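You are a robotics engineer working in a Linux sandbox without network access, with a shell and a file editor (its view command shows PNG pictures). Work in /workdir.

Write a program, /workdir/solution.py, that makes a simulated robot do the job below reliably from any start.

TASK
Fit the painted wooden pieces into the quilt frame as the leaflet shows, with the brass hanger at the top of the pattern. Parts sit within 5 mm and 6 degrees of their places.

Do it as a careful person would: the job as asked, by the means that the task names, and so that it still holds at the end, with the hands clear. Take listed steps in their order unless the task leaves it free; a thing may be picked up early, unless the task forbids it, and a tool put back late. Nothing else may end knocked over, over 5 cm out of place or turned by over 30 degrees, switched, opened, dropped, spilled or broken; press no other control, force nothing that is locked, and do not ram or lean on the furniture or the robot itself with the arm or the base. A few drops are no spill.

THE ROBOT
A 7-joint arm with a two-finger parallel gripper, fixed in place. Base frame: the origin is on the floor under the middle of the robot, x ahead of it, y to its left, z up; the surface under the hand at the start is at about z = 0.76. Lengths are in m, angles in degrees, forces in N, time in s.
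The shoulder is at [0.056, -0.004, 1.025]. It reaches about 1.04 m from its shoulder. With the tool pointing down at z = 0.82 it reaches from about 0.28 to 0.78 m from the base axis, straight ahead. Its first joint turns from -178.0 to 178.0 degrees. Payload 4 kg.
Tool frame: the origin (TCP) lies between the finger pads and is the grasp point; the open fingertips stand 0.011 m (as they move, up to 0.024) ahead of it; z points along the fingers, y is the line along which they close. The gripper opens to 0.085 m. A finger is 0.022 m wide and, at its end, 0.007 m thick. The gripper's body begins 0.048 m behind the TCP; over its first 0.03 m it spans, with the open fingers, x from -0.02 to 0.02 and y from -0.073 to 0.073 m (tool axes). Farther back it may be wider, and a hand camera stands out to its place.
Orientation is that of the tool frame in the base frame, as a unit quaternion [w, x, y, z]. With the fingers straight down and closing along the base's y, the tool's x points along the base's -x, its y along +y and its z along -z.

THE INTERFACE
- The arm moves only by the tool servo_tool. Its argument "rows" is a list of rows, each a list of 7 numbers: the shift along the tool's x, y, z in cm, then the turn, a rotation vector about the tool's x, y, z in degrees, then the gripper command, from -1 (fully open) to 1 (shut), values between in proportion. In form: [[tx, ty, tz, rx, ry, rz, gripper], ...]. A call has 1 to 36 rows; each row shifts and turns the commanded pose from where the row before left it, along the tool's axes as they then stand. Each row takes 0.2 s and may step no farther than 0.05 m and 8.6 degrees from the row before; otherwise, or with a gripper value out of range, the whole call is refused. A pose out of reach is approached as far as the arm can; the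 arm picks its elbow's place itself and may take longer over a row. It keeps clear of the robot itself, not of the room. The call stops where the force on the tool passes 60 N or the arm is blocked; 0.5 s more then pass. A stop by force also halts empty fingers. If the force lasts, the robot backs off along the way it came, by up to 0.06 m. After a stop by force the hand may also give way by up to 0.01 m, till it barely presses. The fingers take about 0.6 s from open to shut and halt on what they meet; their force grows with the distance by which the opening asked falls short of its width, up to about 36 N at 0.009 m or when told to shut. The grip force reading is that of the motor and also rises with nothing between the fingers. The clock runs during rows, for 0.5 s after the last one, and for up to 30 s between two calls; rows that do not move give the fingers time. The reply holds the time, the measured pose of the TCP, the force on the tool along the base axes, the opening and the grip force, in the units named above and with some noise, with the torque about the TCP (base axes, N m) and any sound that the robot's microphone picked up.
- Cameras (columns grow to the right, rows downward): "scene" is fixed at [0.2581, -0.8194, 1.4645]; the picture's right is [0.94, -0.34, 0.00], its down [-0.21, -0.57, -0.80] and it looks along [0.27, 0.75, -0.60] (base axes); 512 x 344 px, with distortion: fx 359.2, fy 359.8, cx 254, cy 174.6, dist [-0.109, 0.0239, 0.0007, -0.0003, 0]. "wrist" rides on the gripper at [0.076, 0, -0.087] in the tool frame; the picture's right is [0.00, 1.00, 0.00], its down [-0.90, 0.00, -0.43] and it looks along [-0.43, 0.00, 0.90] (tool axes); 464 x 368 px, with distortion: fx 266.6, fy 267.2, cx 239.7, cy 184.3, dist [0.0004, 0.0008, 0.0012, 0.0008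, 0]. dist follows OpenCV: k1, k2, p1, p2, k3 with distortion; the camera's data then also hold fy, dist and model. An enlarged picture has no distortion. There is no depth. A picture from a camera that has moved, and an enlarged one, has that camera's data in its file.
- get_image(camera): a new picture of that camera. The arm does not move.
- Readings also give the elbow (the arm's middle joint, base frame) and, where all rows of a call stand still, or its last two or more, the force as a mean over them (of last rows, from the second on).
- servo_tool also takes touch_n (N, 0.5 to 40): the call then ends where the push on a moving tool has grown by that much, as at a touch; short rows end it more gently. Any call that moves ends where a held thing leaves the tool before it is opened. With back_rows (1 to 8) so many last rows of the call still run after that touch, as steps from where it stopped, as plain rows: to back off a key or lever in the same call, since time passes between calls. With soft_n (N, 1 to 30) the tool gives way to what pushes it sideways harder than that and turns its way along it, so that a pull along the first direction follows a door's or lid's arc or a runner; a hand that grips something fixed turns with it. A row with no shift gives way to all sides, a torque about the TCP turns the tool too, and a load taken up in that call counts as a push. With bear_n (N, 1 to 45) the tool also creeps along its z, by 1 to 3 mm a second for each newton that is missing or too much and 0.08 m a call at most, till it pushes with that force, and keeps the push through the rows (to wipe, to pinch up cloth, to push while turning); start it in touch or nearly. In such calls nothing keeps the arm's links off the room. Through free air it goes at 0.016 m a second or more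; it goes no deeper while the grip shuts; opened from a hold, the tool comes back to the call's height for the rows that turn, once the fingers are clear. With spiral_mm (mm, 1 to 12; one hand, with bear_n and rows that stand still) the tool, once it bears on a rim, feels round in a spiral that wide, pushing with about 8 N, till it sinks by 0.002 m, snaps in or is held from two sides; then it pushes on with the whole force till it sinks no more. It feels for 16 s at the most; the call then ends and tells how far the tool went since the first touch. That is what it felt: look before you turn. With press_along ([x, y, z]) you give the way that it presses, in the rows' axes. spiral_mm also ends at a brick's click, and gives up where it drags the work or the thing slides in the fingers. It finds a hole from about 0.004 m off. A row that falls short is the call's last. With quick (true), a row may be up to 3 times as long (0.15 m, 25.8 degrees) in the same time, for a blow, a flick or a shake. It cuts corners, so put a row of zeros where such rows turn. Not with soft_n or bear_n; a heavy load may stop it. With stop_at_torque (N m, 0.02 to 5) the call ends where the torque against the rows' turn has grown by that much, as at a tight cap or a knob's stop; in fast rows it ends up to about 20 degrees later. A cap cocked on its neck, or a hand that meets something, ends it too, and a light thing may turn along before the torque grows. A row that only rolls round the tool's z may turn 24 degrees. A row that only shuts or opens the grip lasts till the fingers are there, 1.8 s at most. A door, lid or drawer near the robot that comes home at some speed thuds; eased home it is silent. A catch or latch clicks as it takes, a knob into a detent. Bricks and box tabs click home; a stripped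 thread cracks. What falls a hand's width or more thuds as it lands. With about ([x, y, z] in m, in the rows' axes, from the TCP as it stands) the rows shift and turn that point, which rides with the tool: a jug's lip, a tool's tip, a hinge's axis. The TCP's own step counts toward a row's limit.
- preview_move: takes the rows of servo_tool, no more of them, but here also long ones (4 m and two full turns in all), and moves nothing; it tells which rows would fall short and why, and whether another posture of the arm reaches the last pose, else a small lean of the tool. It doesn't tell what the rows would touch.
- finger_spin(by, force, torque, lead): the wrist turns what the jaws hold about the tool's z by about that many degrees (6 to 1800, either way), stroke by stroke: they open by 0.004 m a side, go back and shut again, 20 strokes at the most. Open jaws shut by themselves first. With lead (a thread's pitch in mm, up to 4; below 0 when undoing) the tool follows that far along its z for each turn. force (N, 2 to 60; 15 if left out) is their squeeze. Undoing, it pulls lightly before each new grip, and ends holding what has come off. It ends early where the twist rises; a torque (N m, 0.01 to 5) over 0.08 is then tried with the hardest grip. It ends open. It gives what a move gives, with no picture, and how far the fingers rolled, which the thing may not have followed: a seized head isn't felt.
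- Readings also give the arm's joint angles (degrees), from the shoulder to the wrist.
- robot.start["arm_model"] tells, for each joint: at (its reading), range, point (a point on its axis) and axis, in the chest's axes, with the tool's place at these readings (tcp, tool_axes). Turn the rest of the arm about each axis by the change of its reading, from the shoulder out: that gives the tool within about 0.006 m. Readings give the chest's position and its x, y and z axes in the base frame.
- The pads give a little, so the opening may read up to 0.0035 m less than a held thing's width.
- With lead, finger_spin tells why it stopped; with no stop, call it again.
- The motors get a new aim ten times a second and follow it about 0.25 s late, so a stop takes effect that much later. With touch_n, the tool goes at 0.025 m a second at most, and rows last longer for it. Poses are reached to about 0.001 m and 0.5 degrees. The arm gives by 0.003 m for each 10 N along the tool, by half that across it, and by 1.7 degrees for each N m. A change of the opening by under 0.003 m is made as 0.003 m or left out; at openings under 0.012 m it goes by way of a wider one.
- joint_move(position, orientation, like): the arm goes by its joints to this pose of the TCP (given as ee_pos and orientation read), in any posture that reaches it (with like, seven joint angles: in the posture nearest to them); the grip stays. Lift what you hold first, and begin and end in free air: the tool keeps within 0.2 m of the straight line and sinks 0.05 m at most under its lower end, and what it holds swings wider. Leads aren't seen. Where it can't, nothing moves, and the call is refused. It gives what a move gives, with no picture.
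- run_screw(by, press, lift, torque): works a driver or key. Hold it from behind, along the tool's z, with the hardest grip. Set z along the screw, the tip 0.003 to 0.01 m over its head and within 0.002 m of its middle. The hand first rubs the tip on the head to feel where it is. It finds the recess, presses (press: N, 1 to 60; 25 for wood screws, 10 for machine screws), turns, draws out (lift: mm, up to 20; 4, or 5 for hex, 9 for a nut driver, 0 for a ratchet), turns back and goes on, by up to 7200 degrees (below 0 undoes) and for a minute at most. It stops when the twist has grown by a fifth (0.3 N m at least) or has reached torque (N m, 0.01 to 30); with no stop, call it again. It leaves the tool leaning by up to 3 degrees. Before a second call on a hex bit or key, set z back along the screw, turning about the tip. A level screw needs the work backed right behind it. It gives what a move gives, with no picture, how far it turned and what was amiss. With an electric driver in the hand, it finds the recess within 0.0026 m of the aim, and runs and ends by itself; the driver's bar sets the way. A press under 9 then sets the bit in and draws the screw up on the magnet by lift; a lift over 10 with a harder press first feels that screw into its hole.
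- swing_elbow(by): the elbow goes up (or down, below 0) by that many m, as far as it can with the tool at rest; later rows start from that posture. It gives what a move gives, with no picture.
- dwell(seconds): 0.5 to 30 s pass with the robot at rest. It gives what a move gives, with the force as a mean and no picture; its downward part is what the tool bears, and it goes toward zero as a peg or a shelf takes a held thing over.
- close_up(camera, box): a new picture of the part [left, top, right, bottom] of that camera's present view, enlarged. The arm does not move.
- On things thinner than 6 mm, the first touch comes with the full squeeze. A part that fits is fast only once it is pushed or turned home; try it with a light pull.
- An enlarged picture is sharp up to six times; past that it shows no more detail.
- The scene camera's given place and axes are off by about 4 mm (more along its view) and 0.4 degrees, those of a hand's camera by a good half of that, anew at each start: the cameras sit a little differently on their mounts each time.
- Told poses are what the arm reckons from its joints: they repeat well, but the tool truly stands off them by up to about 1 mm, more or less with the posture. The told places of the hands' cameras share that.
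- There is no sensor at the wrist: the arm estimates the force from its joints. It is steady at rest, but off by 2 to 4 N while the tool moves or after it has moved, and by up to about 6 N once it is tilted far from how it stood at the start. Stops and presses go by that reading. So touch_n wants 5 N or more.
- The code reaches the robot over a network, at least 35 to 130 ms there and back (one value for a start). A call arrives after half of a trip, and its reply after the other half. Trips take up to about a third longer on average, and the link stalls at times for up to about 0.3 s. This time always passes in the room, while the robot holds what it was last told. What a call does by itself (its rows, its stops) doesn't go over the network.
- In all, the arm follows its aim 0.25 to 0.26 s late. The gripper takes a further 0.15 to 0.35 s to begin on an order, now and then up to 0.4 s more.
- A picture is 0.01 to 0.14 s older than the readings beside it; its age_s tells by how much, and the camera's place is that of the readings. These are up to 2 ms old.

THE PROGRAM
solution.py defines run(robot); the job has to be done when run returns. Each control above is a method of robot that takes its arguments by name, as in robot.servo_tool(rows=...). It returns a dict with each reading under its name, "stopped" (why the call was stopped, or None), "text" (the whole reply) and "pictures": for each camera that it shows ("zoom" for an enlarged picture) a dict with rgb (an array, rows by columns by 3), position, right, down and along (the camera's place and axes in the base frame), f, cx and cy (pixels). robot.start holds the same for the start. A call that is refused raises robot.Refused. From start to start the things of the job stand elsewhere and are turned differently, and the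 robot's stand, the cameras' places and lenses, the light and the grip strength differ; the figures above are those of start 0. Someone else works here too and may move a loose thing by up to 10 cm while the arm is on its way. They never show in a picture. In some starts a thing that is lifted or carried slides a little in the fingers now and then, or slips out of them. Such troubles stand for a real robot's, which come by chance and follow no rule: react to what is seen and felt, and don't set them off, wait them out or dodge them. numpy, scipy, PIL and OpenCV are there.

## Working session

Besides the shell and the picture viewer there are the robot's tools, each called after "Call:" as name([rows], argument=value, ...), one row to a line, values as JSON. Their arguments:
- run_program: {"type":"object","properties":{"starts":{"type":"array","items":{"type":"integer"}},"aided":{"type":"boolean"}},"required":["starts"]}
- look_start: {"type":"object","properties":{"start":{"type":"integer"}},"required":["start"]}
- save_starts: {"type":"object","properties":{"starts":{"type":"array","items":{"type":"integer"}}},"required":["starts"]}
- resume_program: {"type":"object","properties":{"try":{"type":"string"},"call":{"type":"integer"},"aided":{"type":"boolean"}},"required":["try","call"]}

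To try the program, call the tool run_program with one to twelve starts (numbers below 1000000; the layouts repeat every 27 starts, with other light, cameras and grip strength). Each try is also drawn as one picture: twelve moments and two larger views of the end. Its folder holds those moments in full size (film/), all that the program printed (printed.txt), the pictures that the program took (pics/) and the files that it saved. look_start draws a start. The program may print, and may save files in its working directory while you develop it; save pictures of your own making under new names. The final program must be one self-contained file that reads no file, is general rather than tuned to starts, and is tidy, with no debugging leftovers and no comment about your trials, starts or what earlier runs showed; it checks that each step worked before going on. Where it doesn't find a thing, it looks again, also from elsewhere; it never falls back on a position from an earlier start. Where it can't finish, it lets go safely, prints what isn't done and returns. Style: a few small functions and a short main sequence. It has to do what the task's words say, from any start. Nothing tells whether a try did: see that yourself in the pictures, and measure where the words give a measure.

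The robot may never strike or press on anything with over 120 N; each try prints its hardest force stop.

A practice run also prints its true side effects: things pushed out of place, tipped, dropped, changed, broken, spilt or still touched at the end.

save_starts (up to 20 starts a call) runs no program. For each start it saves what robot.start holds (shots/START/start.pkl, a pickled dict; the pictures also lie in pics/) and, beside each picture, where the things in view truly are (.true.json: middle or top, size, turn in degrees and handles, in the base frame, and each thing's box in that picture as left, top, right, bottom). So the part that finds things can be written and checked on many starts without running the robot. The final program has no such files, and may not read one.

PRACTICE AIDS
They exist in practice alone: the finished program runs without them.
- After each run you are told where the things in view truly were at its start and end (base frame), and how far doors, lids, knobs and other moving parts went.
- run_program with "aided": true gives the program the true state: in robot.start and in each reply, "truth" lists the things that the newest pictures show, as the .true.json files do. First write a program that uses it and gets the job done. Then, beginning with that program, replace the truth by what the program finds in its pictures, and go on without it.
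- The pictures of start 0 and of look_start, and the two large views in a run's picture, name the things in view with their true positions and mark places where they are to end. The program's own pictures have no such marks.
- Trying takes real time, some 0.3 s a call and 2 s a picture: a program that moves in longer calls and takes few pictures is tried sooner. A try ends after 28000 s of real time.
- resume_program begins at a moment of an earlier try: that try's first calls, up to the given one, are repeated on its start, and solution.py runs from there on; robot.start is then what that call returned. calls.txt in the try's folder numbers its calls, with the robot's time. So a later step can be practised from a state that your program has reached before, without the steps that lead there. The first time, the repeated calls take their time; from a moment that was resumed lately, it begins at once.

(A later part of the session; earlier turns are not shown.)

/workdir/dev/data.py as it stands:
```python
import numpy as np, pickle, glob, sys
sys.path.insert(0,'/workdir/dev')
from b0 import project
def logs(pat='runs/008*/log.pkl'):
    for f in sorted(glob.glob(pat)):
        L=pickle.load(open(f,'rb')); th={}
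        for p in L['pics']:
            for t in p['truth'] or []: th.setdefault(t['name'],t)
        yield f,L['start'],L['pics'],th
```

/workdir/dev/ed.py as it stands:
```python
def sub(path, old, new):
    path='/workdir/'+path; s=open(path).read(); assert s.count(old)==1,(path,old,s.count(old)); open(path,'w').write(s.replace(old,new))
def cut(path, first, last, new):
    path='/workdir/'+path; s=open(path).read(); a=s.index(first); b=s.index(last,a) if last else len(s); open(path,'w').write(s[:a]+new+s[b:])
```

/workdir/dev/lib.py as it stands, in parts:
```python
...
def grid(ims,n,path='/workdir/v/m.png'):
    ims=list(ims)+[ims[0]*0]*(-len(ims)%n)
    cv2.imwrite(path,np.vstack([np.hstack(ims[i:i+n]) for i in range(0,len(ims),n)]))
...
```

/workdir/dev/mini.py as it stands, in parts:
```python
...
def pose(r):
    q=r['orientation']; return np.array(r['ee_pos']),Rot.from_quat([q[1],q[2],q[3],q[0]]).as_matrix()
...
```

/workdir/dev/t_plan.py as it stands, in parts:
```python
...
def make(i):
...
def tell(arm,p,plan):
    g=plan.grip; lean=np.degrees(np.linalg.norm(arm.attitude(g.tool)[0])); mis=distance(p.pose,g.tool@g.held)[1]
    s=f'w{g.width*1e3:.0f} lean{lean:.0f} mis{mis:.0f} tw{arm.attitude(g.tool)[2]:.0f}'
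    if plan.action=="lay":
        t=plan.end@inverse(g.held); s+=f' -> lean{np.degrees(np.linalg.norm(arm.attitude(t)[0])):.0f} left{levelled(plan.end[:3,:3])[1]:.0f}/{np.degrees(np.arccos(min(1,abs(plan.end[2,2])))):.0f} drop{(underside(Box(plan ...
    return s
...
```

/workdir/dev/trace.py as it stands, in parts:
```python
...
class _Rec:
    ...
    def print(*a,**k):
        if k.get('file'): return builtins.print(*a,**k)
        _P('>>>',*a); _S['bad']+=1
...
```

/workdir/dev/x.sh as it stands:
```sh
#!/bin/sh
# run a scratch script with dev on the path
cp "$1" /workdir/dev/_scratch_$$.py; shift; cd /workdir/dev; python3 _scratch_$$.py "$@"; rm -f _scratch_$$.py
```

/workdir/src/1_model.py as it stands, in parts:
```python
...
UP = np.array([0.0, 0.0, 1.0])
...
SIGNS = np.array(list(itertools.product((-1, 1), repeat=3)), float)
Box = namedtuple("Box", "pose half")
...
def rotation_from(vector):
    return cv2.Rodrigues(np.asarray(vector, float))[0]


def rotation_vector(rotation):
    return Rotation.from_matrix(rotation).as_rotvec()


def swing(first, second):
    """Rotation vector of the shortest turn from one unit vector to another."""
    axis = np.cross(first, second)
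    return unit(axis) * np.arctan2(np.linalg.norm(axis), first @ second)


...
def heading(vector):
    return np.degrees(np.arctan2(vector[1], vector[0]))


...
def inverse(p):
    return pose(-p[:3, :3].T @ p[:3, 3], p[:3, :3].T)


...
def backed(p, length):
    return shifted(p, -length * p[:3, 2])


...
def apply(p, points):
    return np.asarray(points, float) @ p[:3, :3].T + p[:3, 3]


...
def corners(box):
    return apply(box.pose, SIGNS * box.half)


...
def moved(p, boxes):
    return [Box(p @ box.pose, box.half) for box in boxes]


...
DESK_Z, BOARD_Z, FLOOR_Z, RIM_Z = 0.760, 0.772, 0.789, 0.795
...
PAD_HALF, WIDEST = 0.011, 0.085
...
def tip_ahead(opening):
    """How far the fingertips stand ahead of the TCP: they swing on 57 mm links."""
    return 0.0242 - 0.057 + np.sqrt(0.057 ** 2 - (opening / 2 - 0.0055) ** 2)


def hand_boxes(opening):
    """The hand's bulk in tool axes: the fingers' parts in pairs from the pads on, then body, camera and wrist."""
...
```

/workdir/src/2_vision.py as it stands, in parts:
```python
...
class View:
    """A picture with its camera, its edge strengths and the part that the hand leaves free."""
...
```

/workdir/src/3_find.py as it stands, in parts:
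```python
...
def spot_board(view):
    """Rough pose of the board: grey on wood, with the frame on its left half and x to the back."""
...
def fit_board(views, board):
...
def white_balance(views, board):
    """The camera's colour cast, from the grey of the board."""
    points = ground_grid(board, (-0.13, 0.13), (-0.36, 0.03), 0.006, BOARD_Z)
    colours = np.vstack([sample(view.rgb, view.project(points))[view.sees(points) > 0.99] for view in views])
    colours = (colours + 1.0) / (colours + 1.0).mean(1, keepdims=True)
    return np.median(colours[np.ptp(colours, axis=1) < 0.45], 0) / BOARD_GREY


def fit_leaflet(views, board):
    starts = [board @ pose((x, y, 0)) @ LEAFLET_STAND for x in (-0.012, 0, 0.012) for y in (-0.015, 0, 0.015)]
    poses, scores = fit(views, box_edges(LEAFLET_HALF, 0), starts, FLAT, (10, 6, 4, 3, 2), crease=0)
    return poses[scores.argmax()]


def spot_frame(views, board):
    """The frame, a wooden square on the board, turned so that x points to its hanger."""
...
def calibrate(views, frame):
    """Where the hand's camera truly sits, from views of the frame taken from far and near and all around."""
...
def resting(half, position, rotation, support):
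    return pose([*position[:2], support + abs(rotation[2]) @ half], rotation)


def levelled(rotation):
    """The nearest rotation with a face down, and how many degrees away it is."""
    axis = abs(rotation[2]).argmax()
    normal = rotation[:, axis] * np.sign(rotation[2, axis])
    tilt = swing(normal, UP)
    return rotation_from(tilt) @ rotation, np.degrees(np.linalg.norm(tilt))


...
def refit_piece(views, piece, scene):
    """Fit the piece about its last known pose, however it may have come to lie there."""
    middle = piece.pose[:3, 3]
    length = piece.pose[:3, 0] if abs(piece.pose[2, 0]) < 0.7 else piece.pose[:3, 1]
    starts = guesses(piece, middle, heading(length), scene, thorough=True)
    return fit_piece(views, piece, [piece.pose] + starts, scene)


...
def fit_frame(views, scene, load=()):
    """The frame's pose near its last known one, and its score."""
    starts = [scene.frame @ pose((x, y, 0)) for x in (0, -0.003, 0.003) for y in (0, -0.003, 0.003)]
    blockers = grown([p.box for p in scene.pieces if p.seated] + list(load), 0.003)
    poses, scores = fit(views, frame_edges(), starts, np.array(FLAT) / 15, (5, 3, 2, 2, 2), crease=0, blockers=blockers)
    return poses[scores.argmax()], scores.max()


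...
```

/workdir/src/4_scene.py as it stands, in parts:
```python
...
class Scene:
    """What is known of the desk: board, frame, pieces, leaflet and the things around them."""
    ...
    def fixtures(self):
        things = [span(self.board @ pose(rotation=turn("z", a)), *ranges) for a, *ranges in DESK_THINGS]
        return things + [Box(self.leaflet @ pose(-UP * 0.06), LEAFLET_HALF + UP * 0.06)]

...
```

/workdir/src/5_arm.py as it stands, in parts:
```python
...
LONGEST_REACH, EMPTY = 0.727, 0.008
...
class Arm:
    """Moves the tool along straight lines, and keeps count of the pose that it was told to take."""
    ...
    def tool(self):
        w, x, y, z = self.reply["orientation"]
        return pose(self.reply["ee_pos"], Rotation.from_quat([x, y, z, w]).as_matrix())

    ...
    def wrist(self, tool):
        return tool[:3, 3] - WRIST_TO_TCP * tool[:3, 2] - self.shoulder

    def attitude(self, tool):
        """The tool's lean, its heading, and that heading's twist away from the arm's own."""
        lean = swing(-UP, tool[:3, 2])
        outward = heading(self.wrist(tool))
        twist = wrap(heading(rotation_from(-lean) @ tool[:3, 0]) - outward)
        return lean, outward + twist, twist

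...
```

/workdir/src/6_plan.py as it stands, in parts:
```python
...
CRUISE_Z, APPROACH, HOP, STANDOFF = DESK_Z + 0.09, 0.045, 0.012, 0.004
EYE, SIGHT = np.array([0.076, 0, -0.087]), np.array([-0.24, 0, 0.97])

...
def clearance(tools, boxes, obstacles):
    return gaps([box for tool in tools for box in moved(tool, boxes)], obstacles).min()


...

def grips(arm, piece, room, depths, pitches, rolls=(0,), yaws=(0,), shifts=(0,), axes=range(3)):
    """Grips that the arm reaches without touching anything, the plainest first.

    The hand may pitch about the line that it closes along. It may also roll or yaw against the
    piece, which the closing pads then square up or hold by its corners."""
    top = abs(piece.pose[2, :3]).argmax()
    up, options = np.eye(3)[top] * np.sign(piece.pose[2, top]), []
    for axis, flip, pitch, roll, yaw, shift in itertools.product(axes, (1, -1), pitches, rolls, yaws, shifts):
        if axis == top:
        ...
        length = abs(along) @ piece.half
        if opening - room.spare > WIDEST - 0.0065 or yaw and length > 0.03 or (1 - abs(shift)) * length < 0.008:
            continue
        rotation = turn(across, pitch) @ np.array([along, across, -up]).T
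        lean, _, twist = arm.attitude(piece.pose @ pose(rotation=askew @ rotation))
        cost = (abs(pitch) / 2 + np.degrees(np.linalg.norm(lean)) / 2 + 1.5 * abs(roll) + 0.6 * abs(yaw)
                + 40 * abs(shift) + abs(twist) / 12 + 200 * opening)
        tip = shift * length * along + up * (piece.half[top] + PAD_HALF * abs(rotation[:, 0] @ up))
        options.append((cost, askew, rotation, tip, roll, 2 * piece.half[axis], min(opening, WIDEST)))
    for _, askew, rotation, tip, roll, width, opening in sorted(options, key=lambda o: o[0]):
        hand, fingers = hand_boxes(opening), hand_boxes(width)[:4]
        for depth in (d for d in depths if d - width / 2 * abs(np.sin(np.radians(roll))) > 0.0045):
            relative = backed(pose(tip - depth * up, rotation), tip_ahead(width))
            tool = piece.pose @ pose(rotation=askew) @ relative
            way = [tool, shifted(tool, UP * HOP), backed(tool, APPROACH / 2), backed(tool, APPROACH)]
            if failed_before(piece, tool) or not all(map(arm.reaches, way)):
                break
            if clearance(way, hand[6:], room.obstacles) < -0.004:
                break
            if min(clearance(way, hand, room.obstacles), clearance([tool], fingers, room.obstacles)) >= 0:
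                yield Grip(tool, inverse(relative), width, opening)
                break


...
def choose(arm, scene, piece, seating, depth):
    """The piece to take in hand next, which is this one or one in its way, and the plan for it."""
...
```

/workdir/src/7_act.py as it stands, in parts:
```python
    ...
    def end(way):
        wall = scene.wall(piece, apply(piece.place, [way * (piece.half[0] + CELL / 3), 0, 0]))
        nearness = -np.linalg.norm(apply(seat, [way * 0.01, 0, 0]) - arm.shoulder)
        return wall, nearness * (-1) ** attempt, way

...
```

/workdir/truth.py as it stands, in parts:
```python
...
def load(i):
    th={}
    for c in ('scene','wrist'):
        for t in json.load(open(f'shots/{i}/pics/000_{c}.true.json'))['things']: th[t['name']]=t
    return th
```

View /workdir/runs/022_start141/film.png

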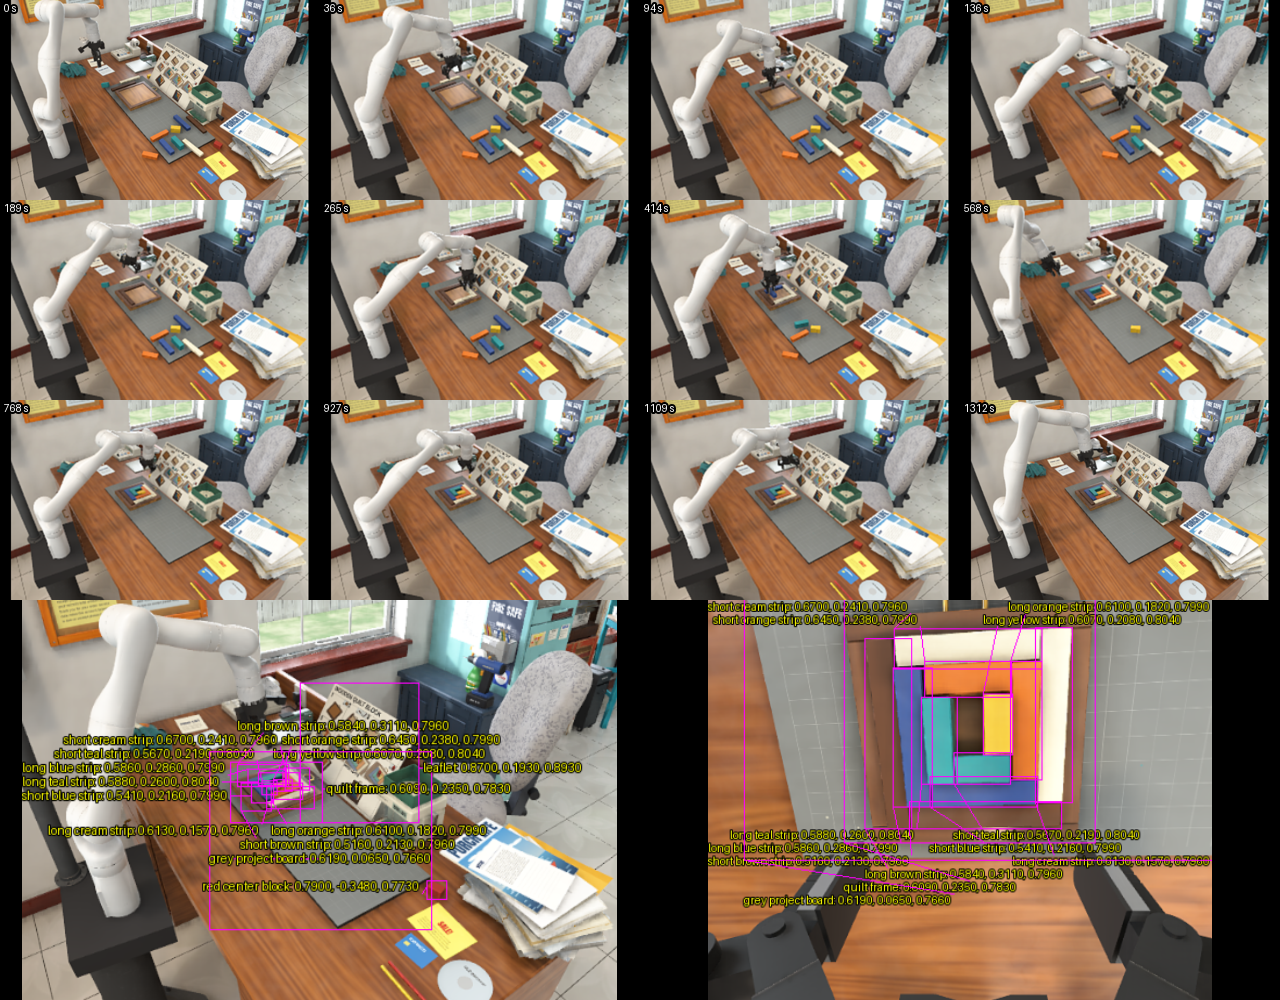

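View /workdir/runs/022_start155/film.png

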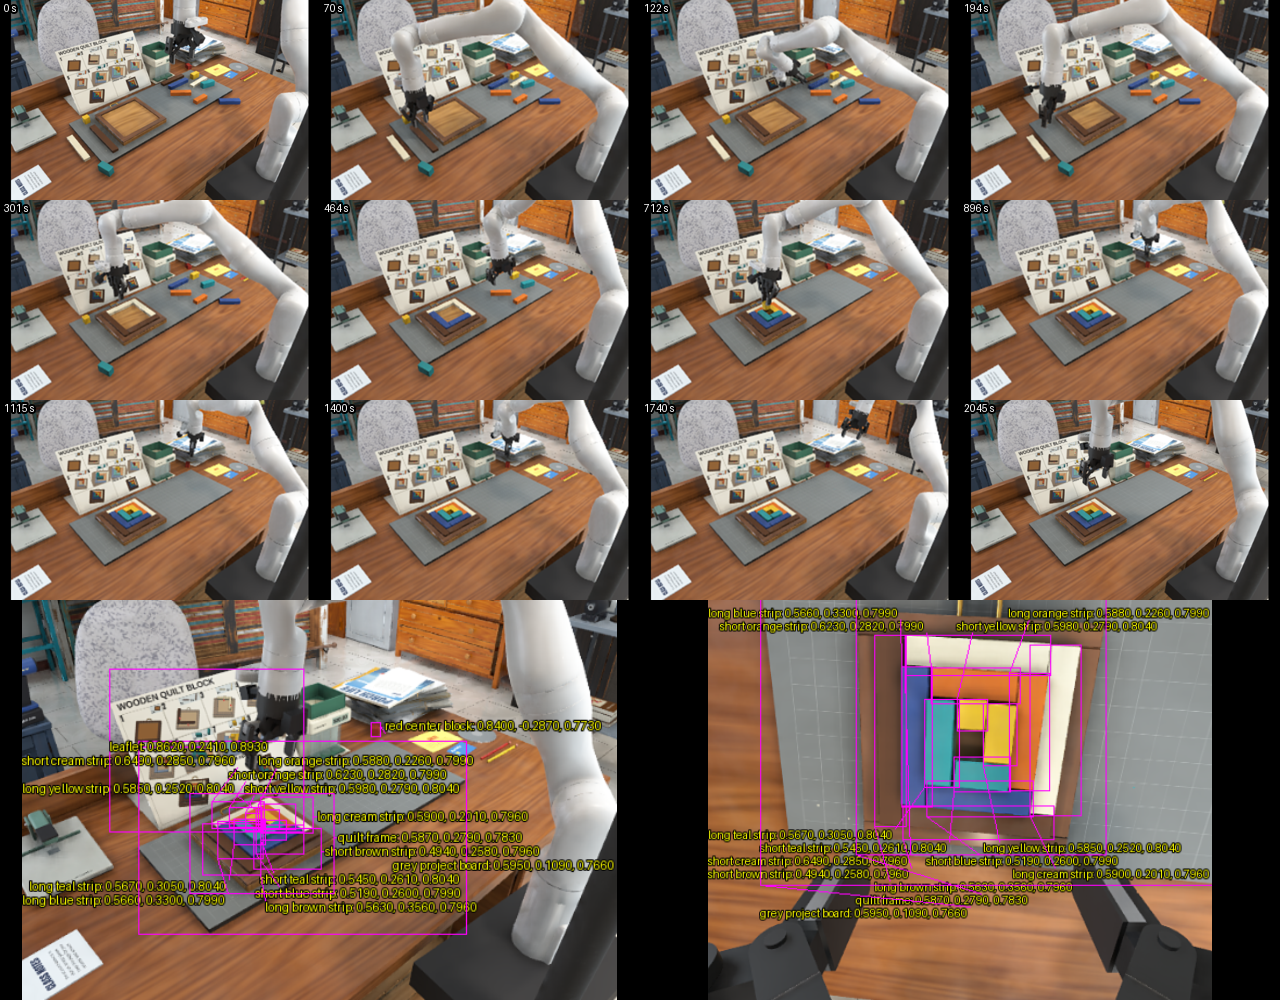

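```bash
cd /workdir && cat dev/lib.py | head -40; cat > dev/t_pics.py <<'E'
from lib import *
import json,glob,os
def pics(run):
    out=[]
    for f in sorted(glob.glob(f'/workdir/runs/{run}/pics/*_wrist.json'),key=lambda f:int(os.path.basename(f).split('_')[0])):
        p=json.load(open(f)); p['n']=int(os.path.basename(f).split('_')[0]); p['file']=f[:-4]+'png'; out.append(p)
    return out
CAM=pose([.076,0,-.087],np.array([[0,1,0],[-.9,0,-.436],[-.436,0,.9]]).T)
def tool_of(p):
    c=pose(p['position'],Rotation.from_matrix(np.array([p['right'],p['down'],p['along']]).T).as_matrix()); return c@inverse(CAM)
def pview(p,mount=None,bal=np.ones(3),w=.085):
    q={**p,'rgb':cv2.imread(p['file'])[...,::-1].copy()}; return View(q,moved(tool_of(p),hand_boxes(w)[:10]),mount,bal)
if __name__=='__main__':
    for p in pics(sys.argv[1]):
        if int(sys.argv[2])<=p['n']<=int(sys.argv[3]): t=tool_of(p); print(p['n'],t[:3,3].round(3).tolist(),t[:3,2].round(2).tolist(),t[:3,1].round(2).tolist())
E
cd dev; python3 t_pics.py 022_start141 0 999 | awk '{gsub(/[\[\],]/," "); if ($4<0.86) print}' | tail -12;  echo; python3 t_pics.py 022_start155 0 999 | awk '{gsub(/[\[\],]/," "); if ($4<0.86) print}' | tail -5
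```

```text
import sys,glob,time
sys.path.insert(0,'/workdir/dev')
from data import logs,pickle
for _f in sorted(glob.glob('/workdir/src/[1-8]*.py')): exec(compile(open(_f).read(),_f,'exec'))
def mkview(p,**k): return View(p,moved(pose(*p['tool']),hand_boxes(p["width"])[:10]),**k)
def draw(v,boxes,k=2,cols=None):
    im=cv2.resize(v.rgb[...,::-1],None,fx=k,fy=k,interpolation=cv2.INTER_CUBIC)
    for n,b in enumerate(boxes):
        e=box_edges(b.half,0,.004); to=apply(inverse(b.pose),v.camera[:3,3])-e.points
        vis=((to*e.face1).sum(1)>0)|((to*e.face2).sum(1)>0)
        for u in (v.project(apply(b.pose,e.points[vis]))+.5)*k-.5:
            if abs(u).max()<5000: cv2.circle(im,tuple(np.round(u).astype(int).tolist()),1,(0,255,0) if cols is None else cols[n],-1)
    return im
def grid(ims,n,path='/workdir/v/m.png'):
    ims=list(ims)+[ims[0]*0]*(-len(ims)%n)
    cv2.imwrite(path,np.vstack([np.hstack(ims[i:i+n]) for i in range(0,len(ims),n)]))
np.set_printoptions(precision=2,suppress=True,linewidth=170)
178  0.66  -0.307  0.846   0.0  -0.01  -1.0   -0.98  -0.21  0.0 
212  0.708  -0.125  0.855   -0.0  -0.01  -1.0   -0.99  -0.11  0.0 
245  0.546  -0.245  0.855   0.0  -0.0  -1.0   -0.99  -0.11  -0.0 
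292  0.572  -0.261  0.855   -0.0  -0.01  -1.0   -0.99  -0.17  0.0 
325  0.551  -0.16  0.856   0.0  -0.0  -1.0   0.16  -0.99  0.01 
358  0.453  -0.25  0.843   0.01  -0.0  -1.0   -0.67  -0.74  -0.0 
425  0.441  0.466  0.839   0.01  -0.32  -0.95   0.73  -0.64  0.23 
518  0.711  0.436  0.831   0.76  -0.14  -0.63   -0.09  -0.99  0.11 
537  0.728  0.447  0.829   0.69  -0.35  -0.64   -0.37  -0.92  0.11 
581  0.774  0.437  0.834   0.76  -0.21  -0.62   0.64  0.38  0.66 
598  0.726  0.434  0.834   0.63  -0.29  -0.72   -0.59  -0.78  -0.21 
616  0.765  0.431  0.834   0.76  -0.21  -0.61   -0.05  -0.96  0.27 

383  0.506  -0.075  0.855   -0.0  -0.01  -1.0   -1.0  -0.09  0.0 
448  0.389  0.483  0.851   0.01  -0.0  -1.0   0.38  -0.92  0.01 
544  0.712  -0.291  0.841   0.73  0.2  -0.66   -0.15  -0.89  -0.43 
552  0.793  -0.246  0.835   0.38  -0.44  -0.81   -0.84  -0.53  -0.1 
566  0.712  -0.291  0.841   0.73  0.19  -0.66   -0.15  -0.89  -0.43 
```

```bash
cd /workdir/dev; python3 t_pics.py 022_start141 510 660 | cut -c1-60 | awk '{printf "%s | ", $1" "$2$3$4} END{print ""}'; cat > /tmp/a.py <<'E'
from t_pics import *
P={p['n']:p for p in pics('022_start141')}
ims=[]
for n in (518,520,521,522,537,539,540,541,581,583,584,585):
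    im=cv2.imread(P[n]['file']); cv2.putText(im,str(n),(5,20),0,.7,(0,255,0),2); ims.append(cv2.resize(im,None,fx=.8,fy=.8))
grid(ims,4)
P={p['n']:p for p in pics('022_start155')}
ims=[]
for n in (544,545,546,547,548,549,550,551,552,553,554,555):
    im=cv2.imread(P[n]['file']); cv2.putText(im,str(n),(5,20),0,.7,(0,255,0),2); ims.append(cv2.resize(im,None,fx=.8,fy=.8))
grid(ims,4,'/workdir/v/n.png')
E
./x.sh /tmp/a.py 2>&1 | tail -2
```

```text
511 [0.695,0.42,0.879] | 513 [0.73,0.363,0.878] | 518 [0.711,0.436,0.831] | 529 [0.696,0.419,0.879] | 531 [0.729,0.363,0.879] | 537 [0.728,0.447,0.829] | 547 [0.52,-0.286,1.011] | 549 [0.487,-0.061,1.012] | 551 [0.463,0.159,1.012] | 553 [0.445,0.385,1.012] | 556 [0.65,0.41,1.012] | 559 [0.67,0.184,1.012] | 562 [0.694,-0.041,1.012] | 564 [0.723,-0.268,1.012] | 567 [0.567,0.211,0.961] | 569 [0.554,0.217,0.96] | 572 [0.559,0.231,0.962] | 574 [0.719,0.41,0.882] | 576 [0.727,0.396,0.886] | 581 [0.774,0.437,0.834] | 590 [0.682,0.417,0.879] | 592 [0.716,0.361,0.879] | 598 [0.726,0.434,0.834] | 609 [0.702,0.41,0.879] | 611 [0.71,0.396,0.883] | 616 [0.765,0.431,0.834] | 622 [0.517,-0.284,1.013] | 624 [0.486,-0.061,1.013] | 626 [0.462,0.159,1.012] | 628 [0.445,0.385,1.012] | 631 [0.65,0.41,1.012] | 634 [0.671,0.185,1.013] | 636 [0.695,-0.041,1.012] | 638 [0.724,-0.268,1.013] | 641 [0.567,0.21,0.962] | 643 [0.554,0.217,0.959] | 645 [0.559,0.231,0.961] | 648 [0.715,0.406,0.879] | 650 [0.723,0.391,0.883] | 653 [0.716,0.407,0.879] | 655 [0.744,0.361,0.884] | 659 [0.517,-0.285,1.013] | 
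                  ~^^^
KeyError: 520
```

```bash
cd /workdir/dev; python3 t_pics.py 022_start155 505 600 | cut -c1-100; cat > /tmp/a.py <<'E'
from t_pics import *
P={p['n']:p for p in pics('022_start141')}
ims=[]
for n in (511,518,529,537,574,581,590,598,609,616,648,650):
    im=cv2.imread(P[n]['file']); cv2.putText(im,str(n),(5,20),0,.7,(0,255,0),2); ims.append(cv2.resize(im,None,fx=.8,fy=.8))
grid(ims,4)
E
./x.sh /tmp/a.py 2>&1 | tail -2
```

```text
507 [0.616, 0.439, 0.905] [0.3, -0.12, -0.95] [0.54, -0.79, 0.27]
509 [0.656, 0.384, 0.903] [-0.01, 0.33, -0.94] [0.58, -0.77, -0.27]
513 [0.659, 0.436, 0.864] [0.21, 0.02, -0.98] [0.08, -1.0, -0.0]
520 [0.568, 0.317, 0.907] [0.0, 0.01, -1.0] [1.0, 0.09, 0.0]
536 [0.568, 0.318, 0.907] [-0.0, 0.01, -1.0] [1.0, 0.09, -0.0]
540 [0.772, -0.219, 0.932] [0.23, -0.37, -0.9] [0.59, -0.68, 0.43]
544 [0.712, -0.291, 0.841] [0.73, 0.2, -0.66] [-0.15, -0.89, -0.43]
552 [0.793, -0.246, 0.835] [0.38, -0.44, -0.81] [-0.84, -0.53, -0.1]
562 [0.772, -0.219, 0.932] [0.23, -0.37, -0.9] [0.59, -0.68, 0.43]
566 [0.712, -0.291, 0.841] [0.73, 0.19, -0.66] [-0.15, -0.89, -0.43]
570 [0.459, -0.293, 1.005] [0.28, 0.12, -0.95] [-0.46, -0.85, -0.24]
572 [0.458, -0.077, 1.005] [0.19, 0.23, -0.95] [-0.02, -0.97, -0.24]
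574 [0.471, 0.149, 1.005] [0.04, 0.3, -0.95] [0.47, -0.85, -0.24]
576 [0.475, 0.392, 1.006] [-0.06, 0.29, -0.95] [0.75, -0.62, -0.24]
578 [0.639, 0.384, 0.994] [0.12, 0.4, -0.91] [0.64, -0.73, -0.24]
580 [0.672, 0.17, 1.005] [0.08, 0.29, -0.95] [0.37, -0.9, -0.24]
582 [0.67, -0.06, 1.005] [0.18, 0.24, -0.95] [0.02, -0.97, -0.24]
584 [0.674, -0.283, 1.005] [0.25, 0.17, -0.95] [-0.31, -0.92, -0.24]
587 [0.551, 0.253, 0.961] [0.15, 0.09, -0.98] [0.9, 0.39, 0.17]
589 [0.536, 0.258, 0.959] [0.16, 0.08, -0.98] [0.47, -0.88, 0.0]
592 [0.54, 0.273, 0.96] [0.16, 0.08, -0.98] [-0.82, -0.54, -0.17]
595 [0.545, -0.407, 0.889] [-0.06, -0.32, -0.95] [-0.67, -0.69, 0.27]
597 [0.499, -0.456, 0.889] [0.32, 0.08, -0.94] [-0.64, -0.72, -0.27]
600 [0.545, -0.406, 0.888] [-0.06, -0.32, -0.95] [-0.67, -0.69, 0.28]
```

View /workdir/v/m.png

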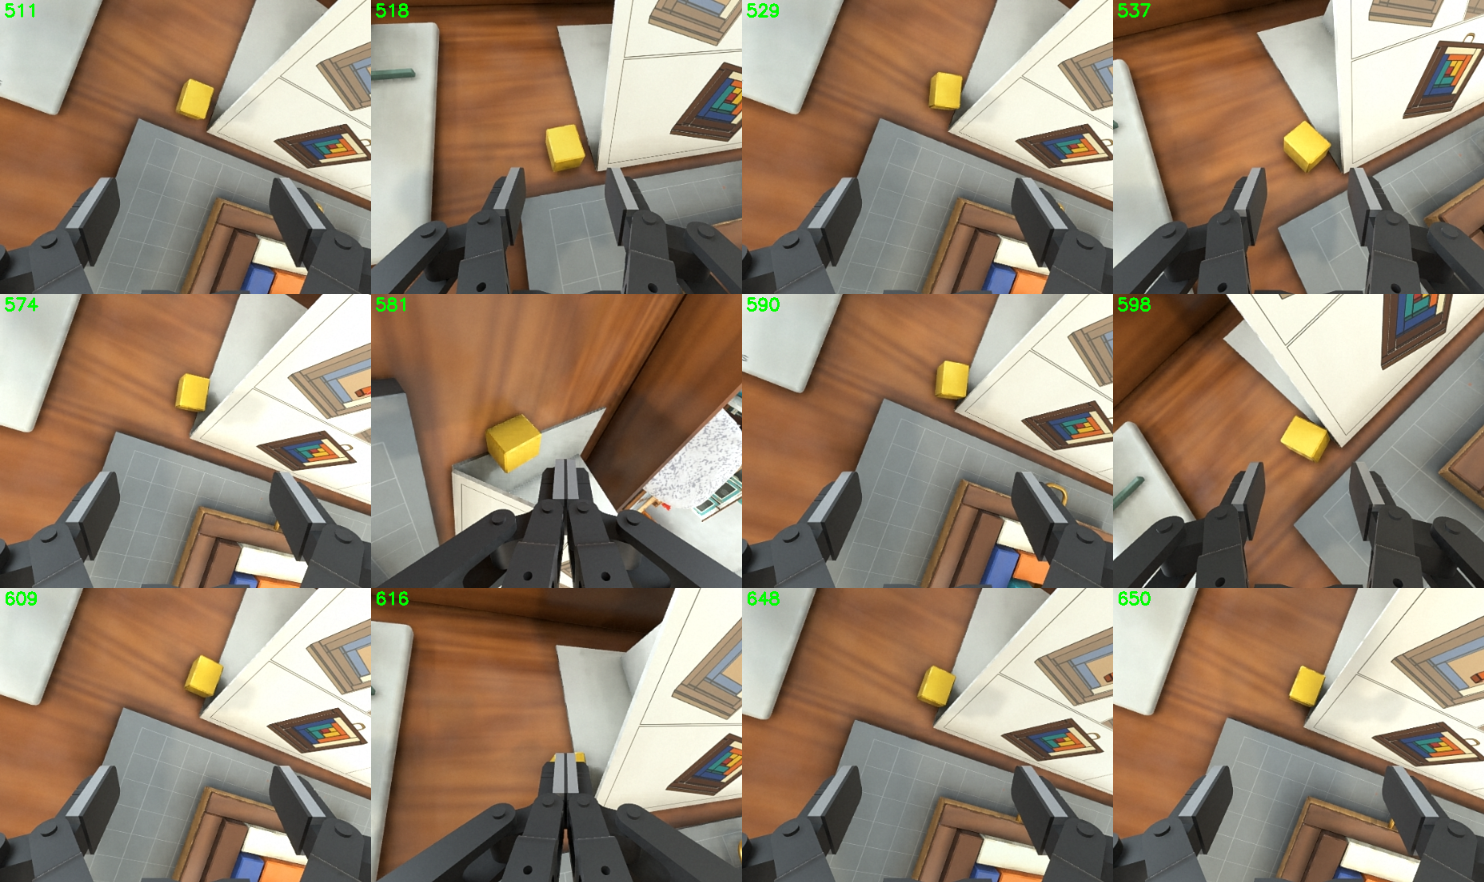

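```bash
cd /workdir/dev; cat >> t_pics.py <<'E'
import types
def rebuild(run):
    P=pics(run); P=[p for p in P if p['n']>0]; D={p['n']:p for p in P}
    s=json.load(open(f'/workdir/runs/{run}/pics/000_scene.json')); s['rgb']=cv2.imread(f'/workdir/runs/{run}/pics/000_scene.png')[...,::-1].copy()
    first=[pview(p) for p in P[:11]]
    sc=Scene(spot_board(View(s))); sc.board=fit_board(first[:8],sc.board); bal=white_balance(first[:8],sc.board)
    for v in first: v.balance=bal
    fr,_=spot_frame(first[:8],sc.board); mount=calibrate(first,fr)
    for v in first: v.camera=v.told@mount
    sc.frame=fr; sc.frame=fit_frame(first[8:],sc)[0]; sc.board=fit_board(first[:8],sc.board); sc.leaflet=fit_leaflet(first[:8],sc.board)
    arm=Arm(types.SimpleNamespace(start=pickle.load(open('/workdir/shots/0/start.pkl','rb'))))
    return arm,sc,(lambda n,w=.085:pview(D[n],mount,bal,w)),D
def upto(sc,k):
    for p in sc.pieces[:k]: p.pose=sc.frame@p.place; p.seated=True
    return sc.pieces[k]
def seen(sc,p,views,at):
    p.pose=resting(p.half,at,np.eye(3),DESK_Z); p.pose,s=refit_piece(views,p,sc); return s
E
cat > /tmp/a.py <<'E'
from t_pics import *
from t_plan import tell
for run,k,cases in (('022_start141',11,[((511,513),(.768,.425)),((529,531),(.77,.425)),((574,576),(.78,.41)),((590,592),(.77,.415)),((609,611),(.775,.41)),((648,650),(.775,.41))]),('022_start155',12,[((540,544),(.82,-.275)),((562,566),(.84,-.287))])):
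    arm,sc,V,D=rebuild(run); p=upto(sc,k)
    print('leaflet',apply(inverse(sc.board),sc.leaflet[:3,3])*1e3,heading(sc.leaflet[:,0])-heading(sc.board[:,0]))
    for ns,at in cases:
        s=seen(sc,p,[V(n) for n in ns],at); ch=choose(arm,sc,p,True,2)
        print(ns,round(s,2),p.pose[:3,3]*1e3,apply(inverse(sc.board),p.pose[:3,3])*1e3,'zaxis',round(heading(p.pose[:,2])),levelled(p.pose[:3,:3])[1].round(),ch and (ch[1].action,tell(arm,*ch)))
        if ch and ch[1].action!='push':
            g=ch[1].grip; c=corners(Box(inverse(g.tool)@p.pose,p.half))-UP*tip_ahead(g.width); print('    ',(c[np.argsort(c[:,1])]*1e3).round().astype(int).tolist())
E
./x.sh /tmp/a.py 2>&1 | tail -30
```

```text
leaflet [261.23 104.53 120.5 ] -0.014872757858053198
(511, 513) 0.65 [767.83 424.66 772.85] [186.5  341.44   0.85] zaxis 10 0.0 ('lay', 'w26 lean50 mis16 tw-49 -> lean40 left0/0 drop0')
     [[-9, -18, 30], [10, -15, 14], [-29, -10, 8], [-10, -7, -9], [-7, 7, 37], [13, 10, 20], [-27, 15, 14], [-7, 18, -2]]
(529, 531) 0.5 [779.55 419.82 772.85] [197.63 335.36   0.85] zaxis 23 0.0 ('lay', 'w26 lean50 mis45 tw-67 -> lean50 left0/90 drop0')
     [[-14, -21, 21], [6, -19, 5], [-3, -3, 36], [16, -1, 20], [-30, 1, 6], [-10, 3, -11], [-19, 19, 21], [0, 21, 4]]
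(574, 576) 0.69 [792.82 414.43 772.45] [210.24 328.57   0.45] zaxis 17 3.0 ('push', 'w0 lean52 mis0 tw63')
(590, 592) 0.77 [774.38 413.88 772.85] [191.85 330.01   0.85] zaxis 22 0.0 ('lay', 'w26 lean57 mis45 tw-72 -> lean57 left0/90 drop0')
     [[1, -20, 8], [-20, -20, 22], [-10, -2, 37], [11, -2, 23], [-32, 2, 3], [-11, 2, -11], [-1, 20, 5], [-22, 20, 19]]
(609, 611) 0.48 [788.26 409.22 773.59] [205.14 323.87   1.59] zaxis 5 2.0 ('push', 'w0 lean25 mis0 tw-26')
(648, 650) 0.49 [788.35 409.4  772.85] [205.25 324.05   0.85] zaxis 5 0.0 ('push', 'w0 lean25 mis0 tw-26')
leaflet [279.55 106.15 120.5 ] -0.5963091647693215
(540, 544) 0.58 [ 819.5  -276.48  772.85] [ 187.47 -404.08    0.85] zaxis -12 0.0 ('lay', 'w26 lean35 mis45 tw-48 -> lean35 left0/90 drop0')
     [[6, -24, 0], [-9, -22, 21], [22, -6, 9], [7, -4, 30], [-16, 4, -18], [-30, 6, 3], [0, 22, -9], [-14, 24, 11]]
(562, 566) 0.2 [ 840.05 -288.25  772.85] [ 206.86 -417.66    0.85] zaxis 133 0.0 None
```

```bash
cd /workdir/dev; nproc; cat > t_bite.py <<'E'
from t_plan import *
def metrics(p,g):
    tip=tip_ahead(g.width); xs,zs=np.meshgrid(np.arange(-.0105,.011,.001),tip-np.arange(.0005,.035,.001))
    pts=np.dstack([xs,0*xs,zs]); area=(abs(apply(inverse(g.held),pts))<p.half).all(-1).sum()
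    top=abs(p.pose[2,:3]).argmax(); up=np.eye(3)[top]*np.sign(p.pose[2,top]); L=inverse(g.tool)@p.pose
    c=apply(L,(SIGNS*p.half)[SIGNS@up>0]); c=c[[c[:,1].argmin(),c[:,1].argmax()]]
    e=c[:,None]-np.linspace(0,2*p.half[top],30)[:,None]*(L[:3,:3]@up)
    inside=np.minimum(PAD_HALF-abs(e[...,0]),tip_ahead(np.ptp(c[:,1]))-e[...,2]).max(1)
    r=np.degrees(rotation_vector((inverse(p.pose)@g.tool@g.held)[:3,:3])); yaw=abs(r@up)
    return f'area{area} yaw{yaw:.0f} roll{np.linalg.norm(r-up*(r@up)):.0f}'+(f' inside{(inside*1e3).round(0)}' if yaw>5 else '')
def sim(arm,sc,name):
    for goal in sc.pieces:
        for step in range(6):
            t0=time.time(); ch=choose(arm,sc,goal,True,2); dt=time.time()-t0
            if ch is None: print(name,goal.name,'NO PLAN',flush=True); break
            p,plan=ch
            if plan.action=="seat": break
            g=plan.grip; room=clearance([g.tool,backed(g.tool,APPROACH)],hand_boxes(g.opening),sc.fixtures())
            if plan.action=='push': print(name,p.name,'push',tell(arm,p,plan),(plan.end-p.pose)[:3,3]@sc.board[:3,:3]*1e3,f'room{room*1e3:.0f} {dt:.0f}s',flush=True); p.pose=plan.end; continue
            m=metrics(p,g)
            if 'inside' in m or int(m.split()[0][4:])<130 or room<.008: print(name,p.name,tell(arm,p,plan).split(' ->')[0],m,f'room{room*1e3:.0f} {dt:.0f}s',flush=True)
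            r=plan.end[:3,:3]
            if abs(p.pose[2,:3]).argmax()!=2 and abs(r[2,2])>.5: r=rotation_from(swing(r[:,2]*np.sign(r[2,2]),UP))@r
            p.pose=resting(p.half,plan.end[:3,3],r,BOARD_Z)
        else: print(name,goal.name,'LOOP')
        goal.pose=sc.frame@goal.place; goal.seated=True
if __name__=='__main__':
    for i in map(int,sys.argv[1:]): sim(*make(i),i)
E
time (seq 0 26 | OMP_NUM_THREADS=1 xargs -P $(nproc) -n 3 python3 t_bite.py | sort -n -s)
```

```text
2
0 short brown strip w26 lean30 mis12 tw-54 area64 yaw0 roll12 room10 3s
0 red center block w26 lean42 mis15 tw-65 area398 yaw15 roll0 inside[ 9. -6.] room12 2s
1 short brown strip w26 lean23 mis6 tw-70 area121 yaw0 roll6 room13 3s
2 short brown strip w26 lean28 mis0 tw76 area143 yaw0 roll0 room5 11s
2 short yellow strip w26 lean37 mis19 tw56 area106 yaw15 roll12 inside[-2.  1.] room21 2s
3 short brown strip w26 lean42 mis0 tw-90 area108 yaw0 roll0 room9 3s
3 short yellow strip w26 lean52 mis23 tw-46 area69 yaw15 roll18 inside[-10.   2.] room12 7s
4 short brown strip w26 lean23 mis6 tw-65 area121 yaw0 roll6 room13 3s
5 short brown strip w26 lean35 mis0 tw-96 area119 yaw0 roll0 room9 9s
5 red center block NO PLAN
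6 short yellow strip w31 lean28 mis15 tw-44 area26 yaw15 roll0 inside[-6.  2.] room12 11s
8 short brown strip w26 lean23 mis6 tw-65 area121 yaw0 roll6 room13 2s
8 short cream strip w26 lean30 mis12 tw34 area103 yaw0 roll12 room19 2s
9 short brown strip w26 lean42 mis0 tw-102 area108 yaw0 roll0 room11 3s
10 short brown strip w26 lean25 mis12 tw-65 area80 yaw0 roll12 room6 9s
10 long cream strip w26 lean50 mis18 tw-60 area91 yaw0 roll18 room24 2s
11 short brown strip w26 lean50 mis6 tw-114 area71 yaw0 roll6 room12 4s
12 short brown strip w26 lean42 mis0 tw75 area108 yaw0 roll0 room9 3s
13 short brown strip w26 lean30 mis12 tw-58 area64 yaw0 roll12 room10 3s
13 short yellow strip w26 lean35 mis16 tw56 area366 yaw15 roll6 inside[-2.  9.] room13 2s
13 red center block w40 lean43 mis32 tw-57 area242 yaw30 roll12 inside[4. 5.] room9 10s
14 short brown strip w26 lean42 mis0 tw-98 area108 yaw0 roll0 room17 3s
15 short brown strip w26 lean42 mis0 tw80 area108 yaw0 roll0 room11 3s
16 short brown strip w26 lean42 mis0 tw79 area108 yaw0 roll0 room11 3s
17 short brown strip w26 lean42 mis0 tw80 area108 yaw0 roll0 room12 3s
18 short brown strip w26 lean42 mis0 tw80 area108 yaw0 roll0 room11 3s
18 red center block w26 lean42 mis15 tw-61 area398 yaw15 roll0 inside[ 9. -6.] room12 2s
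19 short brown strip w26 lean23 mis6 tw-63 area121 yaw0 roll6 room13 3s
19 red center block w26 lean16 mis15 tw52 area160 yaw15 roll0 inside[-5. -2.] room10 1s
20 short brown strip w26 lean42 mis0 tw-102 area108 yaw0 roll0 room9 3s
20 long cream strip w26 lean8 mis0 tw-45 area88 yaw0 roll0 room40 2s
20 red center block w40 lean42 mis45 tw-47 area276 yaw45 roll6 inside[9. 2.] room4 21s
22 short brown strip w26 lean23 mis6 tw-64 area121 yaw0 roll6 room14 3s
22 short yellow strip w26 lean33 mis23 tw-69 area217 yaw15 roll18 inside[ 2. -2.] room22 3s
23 short brown strip w26 lean50 mis0 tw-100 area48 yaw0 roll0 room9 3s
23 red center block w26 lean50 mis16 tw32 area391 yaw15 roll6 inside[10. -7.] room5 14s
24 short brown strip w26 lean50 mis6 tw-110 area71 yaw0 roll6 room12 3s
26 short brown strip w26 lean42 mis0 tw-96 area108 yaw0 roll0 room12 3s
real	3m25.781s
user	6m11.078s
sys	0m4.299s
```

```bash
cd /workdir && cp -r src dev/src_021 && cat > /tmp/a.py <<'E'
from ed import *
f='/workdir/src/6_plan.py'
sub(f,'''def grips(arm, piece, room,''','''def bite(piece, tool):
    """How far the closing pads overlap the piece's sides that face them; the least of these."""
    lying = inverse(tool) @ piece.pose
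    x, y, z = apply(lying, LATTICE * piece.half).T
    overlap = np.minimum(PAD_HALF - abs(x), tip_ahead(np.ptp(y)) - z)
    return min(overlap[LATTICE[:, axis] == way].max()
               for axis in range(3) if abs(lying[1, axis]) > 0.4 for way in (1, -1))


def grips(arm, piece, room,''')
sub(f,'''EYE, SIGHT =''','''LATTICE = np.array(list(itertools.product(*(np.linspace(-1, 1, count) for count in (91, 9, 15)))))
EYE, SIGHT =''')
sub(f,'''options.append((cost, askew, rotation, tip, roll, 2''','''options.append((cost, askew, rotation, tip, 2''')
sub(f,'''for _, askew, rotation, tip, roll, width''','''for _, askew, rotation, tip, width''')
sub(f,'''for depth in (d for d in depths if d - width / 2 * abs(np.sin(np.radians(roll))) > 0.0045):''','''for depth in depths:''')
sub(f,'''room.obstacles) < -0.004:''','''room.obstacles) < -0.004 or bite(piece, tool) < 0.004:''')
E
dev/x.sh /tmp/a.py
cat > dev/t_far.py <<'E'
from t_bite import *
if 'relax' in sys.argv:
    old=Arm.reaches
    def reaches(s,tool):
        w=s.wrist(tool); L=np.linalg.norm(w)
        return old(s,tool) or .45<L<LONGEST_REACH and tool[:3,2]@w/L>0.3 and abs(s.attitude(tool)[2])<100
    Arm.reaches=reaches
for i,k in ((3,11),(6,11),(5,12),(13,12),(20,12),(23,12),(17,12),(6,12)):
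    arm,sc=make(i)
    for p in sc.pieces[:k]: p.pose=sc.frame@p.place; p.seated=True
    p=sc.pieces[k]; print(i,p.name,(apply(inverse(sc.board),p.pose[:3,3])*1e3).round(),end=' ')
    for step in range(3):
        t0=time.time(); ch=choose(arm,sc,p,True,2); dt=time.time()-t0
        if not ch: print('NO PLAN',round(dt)); break
        plan=ch[1]; g=plan.grip; room=clearance([g.tool,backed(g.tool,APPROACH)],hand_boxes(g.opening),sc.fixtures())
        print(plan.action,tell(arm,p,plan).split(' ->')[0],metrics(p,g) if plan.action!='push' else (plan.end-p.pose)[:3,3]@sc.board[:3,:3]*1e3,f'room{room*1e3:.0f} {dt:.0f}s',flush=True)
        if plan.action!='push': break
        p.pose=plan.end
E
cd dev; export OMP_NUM_THREADS=1; (python3 t_far.py > /tmp/o1 2>&1 &  python3 t_far.py relax > /tmp/o2 2>&1; wait); cat /tmp/o1; echo; cat /tmp/o2; python3 -c "
import pickle;s=pickle.load(open('/workdir/shots/0/start.pkl','rb'));print(s['arm_model']['range'])"
```

```text
3 short yellow strip [182. 339.   1.] lay w26 lean52 mis23 tw-46 area69 yaw15 roll18 inside[-10.   2.] room12 7s
6 short yellow strip [186. 342.   1.] lay w31 lean28 mis15 tw-44 area26 yaw15 roll0 inside[-6.  2.] room12 10s
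5 red center block [ 201. -379.    1.] NO PLAN 21
13 red center block [ 186. -405.    1.] lay w40 lean43 mis32 tw-57 area242 yaw30 roll12 inside[4. 5.] room9 9s
20 red center block [ 191. -403.    1.] lay w40 lean42 mis45 tw-47 area276 yaw45 roll6 inside[9. 2.] room4 19s
23 red center block [ 197. -361.    1.] lay w26 lean50 mis16 tw32 area391 yaw15 roll6 inside[10. -7.] room5 12s
17 red center block [ 184. -370.    1.] lay w40 lean50 mis6 tw40 area225 yaw0 roll6 room9 7s
6 red center block [ 127. -429.    1.] lay w26 lean28 mis0 tw56 area418 yaw0 roll0 room18 1s

3 short yellow strip [182. 339.   1.] lay w26 lean52 mis23 tw-46 area69 yaw15 roll18 inside[-10.   2.] room12 10s
6 short yellow strip [186. 342.   1.] lay w31 lean28 mis15 tw-44 area26 yaw15 roll0 inside[-6.  2.] room12 12s
5 red center block [ 201. -379.    1.] lay w26 lean57 mis16 tw35 area252 yaw15 roll6 inside[-13.  10.] room11 3s
13 red center block [ 186. -405.    1.] lay w26 lean50 mis30 tw-18 area293 yaw30 roll0 inside[-9.  7.] room12 11s
20 red center block [ 191. -403.    1.] lay w40 lean43 mis46 tw-48 area242 yaw45 roll12 inside[7. 2.] room8 11s
23 red center block [ 197. -361.    1.] lay w26 lean57 mis0 tw13 area389 yaw0 roll0 room27 2s
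17 red center block [ 184. -370.    1.] lay w40 lean50 mis0 tw41 area259 yaw0 roll0 room9 7s
6 red center block [ 127. -429.    1.] lay w26 lean28 mis0 tw56 area418 yaw0 roll0 room18 1s
[[-175.0, 175.0], [-126.0, 126.0], [-175.0, 175.0], [2.0, 145.0], [-175.0, 175.0], [-117.0, 117.0], [-175.0, 175.0]]Traceback (most recent call last):
  File "/workdir/dev/_scratch_3128.py", line 3, in <module>
    sub(f,'''def grips(arm, piece, room,''','''def bite(piece, tool):
    ~~~^^^^^^^^^^^^^^^^^^^^^^^^^^^^^^^^^^^^^^^^^^^^^^^^^^^^^^^^^^^^^^
        """How far the closing pads overlap the piece's sides that face them; the least of these."""
        ^^^^^^^^^^^^^^^^^^^^^^^^^^^^^^^^^^^^^^^^^^^^^^^^^^^^^^^^^^^^^^^^^^^^^^^^^^^^^^^^^^^^^^^^^^^^
    ...<6 lines>...
    
    
    def grips(arm, piece, room,''')
    ^^^^^^^^^^^^^^^^^^^^^^^^^^^^^^^
  File "/workdir/dev/ed.py", line 2, in sub
    path='/workdir/'+path; s=open(path).read(); assert s.count(old)==1,(path,old,s.count(old)); open(path,'w').write(s.replace(old,new))
                             ~~~~^^^^^^
FileNotFoundError: [Errno 2] No such file or directory: '/workdir//workdir/src/6_plan.py'
```

```bash
cd /workdir && sed -i "s#f='/workdir/src#f='src#" /tmp/a.py && dev/x.sh /tmp/a.py; cd dev; export OMP_NUM_THREADS=1; (python3 t_far.py > /tmp/o1 2>&1 &  python3 t_far.py relax > /tmp/o2 2>&1; wait); cat /tmp/o1; echo; cat /tmp/o2
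```

```text
3 short yellow strip [182. 339.   1.] lay w26 lean50 mis15 tw-51 area69 yaw15 roll0 inside[-13.   5.] room6 23s
6 short yellow strip [186. 342.   1.] lay w31 lean35 mis15 tw-46 area65 yaw15 roll0 inside[-5.  5.] room12 11s
5 red center block [ 201. -379.    1.] NO PLAN 20
13 red center block [ 186. -405.    1.] lay w40 lean43 mis32 tw-57 area287 yaw30 roll12 inside[7. 8.] room10 21s
20 red center block [ 191. -403.    1.] lay w26 lean42 mis45 tw-47 area433 yaw45 roll6 inside[10.  6.] room6 20s
23 red center block [ 197. -361.    1.] lay w26 lean50 mis16 tw32 area391 yaw15 roll6 inside[10. -7.] room5 12s
17 red center block [ 184. -370.    1.] lay w40 lean50 mis6 tw40 area225 yaw0 roll6 room9 7s
6 red center block [ 127. -429.    1.] lay w26 lean28 mis0 tw56 area418 yaw0 roll0 room18 1s

3 short yellow strip [182. 339.   1.] lay w26 lean50 mis6 tw-30 area47 yaw0 roll6 room3 30s
6 short yellow strip [186. 342.   1.] lay w31 lean42 mis0 tw-29 area20 yaw0 roll0 room9 13s
5 red center block [ 201. -379.    1.] lay w26 lean57 mis16 tw35 area252 yaw15 roll6 inside[-13.  10.] room11 3s
13 red center block [ 186. -405.    1.] lay w26 lean57 mis15 tw4 area282 yaw15 roll0 inside[-13.  10.] room4 18s
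20 red center block [ 191. -403.    1.] lay w40 lean57 mis16 tw-7 area146 yaw15 roll6 inside[-5.  5.] room4 24s
23 red center block [ 197. -361.    1.] lay w26 lean57 mis0 tw13 area389 yaw0 roll0 room27 2s
17 red center block [ 184. -370.    1.] lay w40 lean50 mis0 tw41 area259 yaw0 roll0 room9 8s
6 red center block [ 127. -429.    1.] lay w26 lean28 mis0 tw56 area418 yaw0 roll0 room18 1s
```

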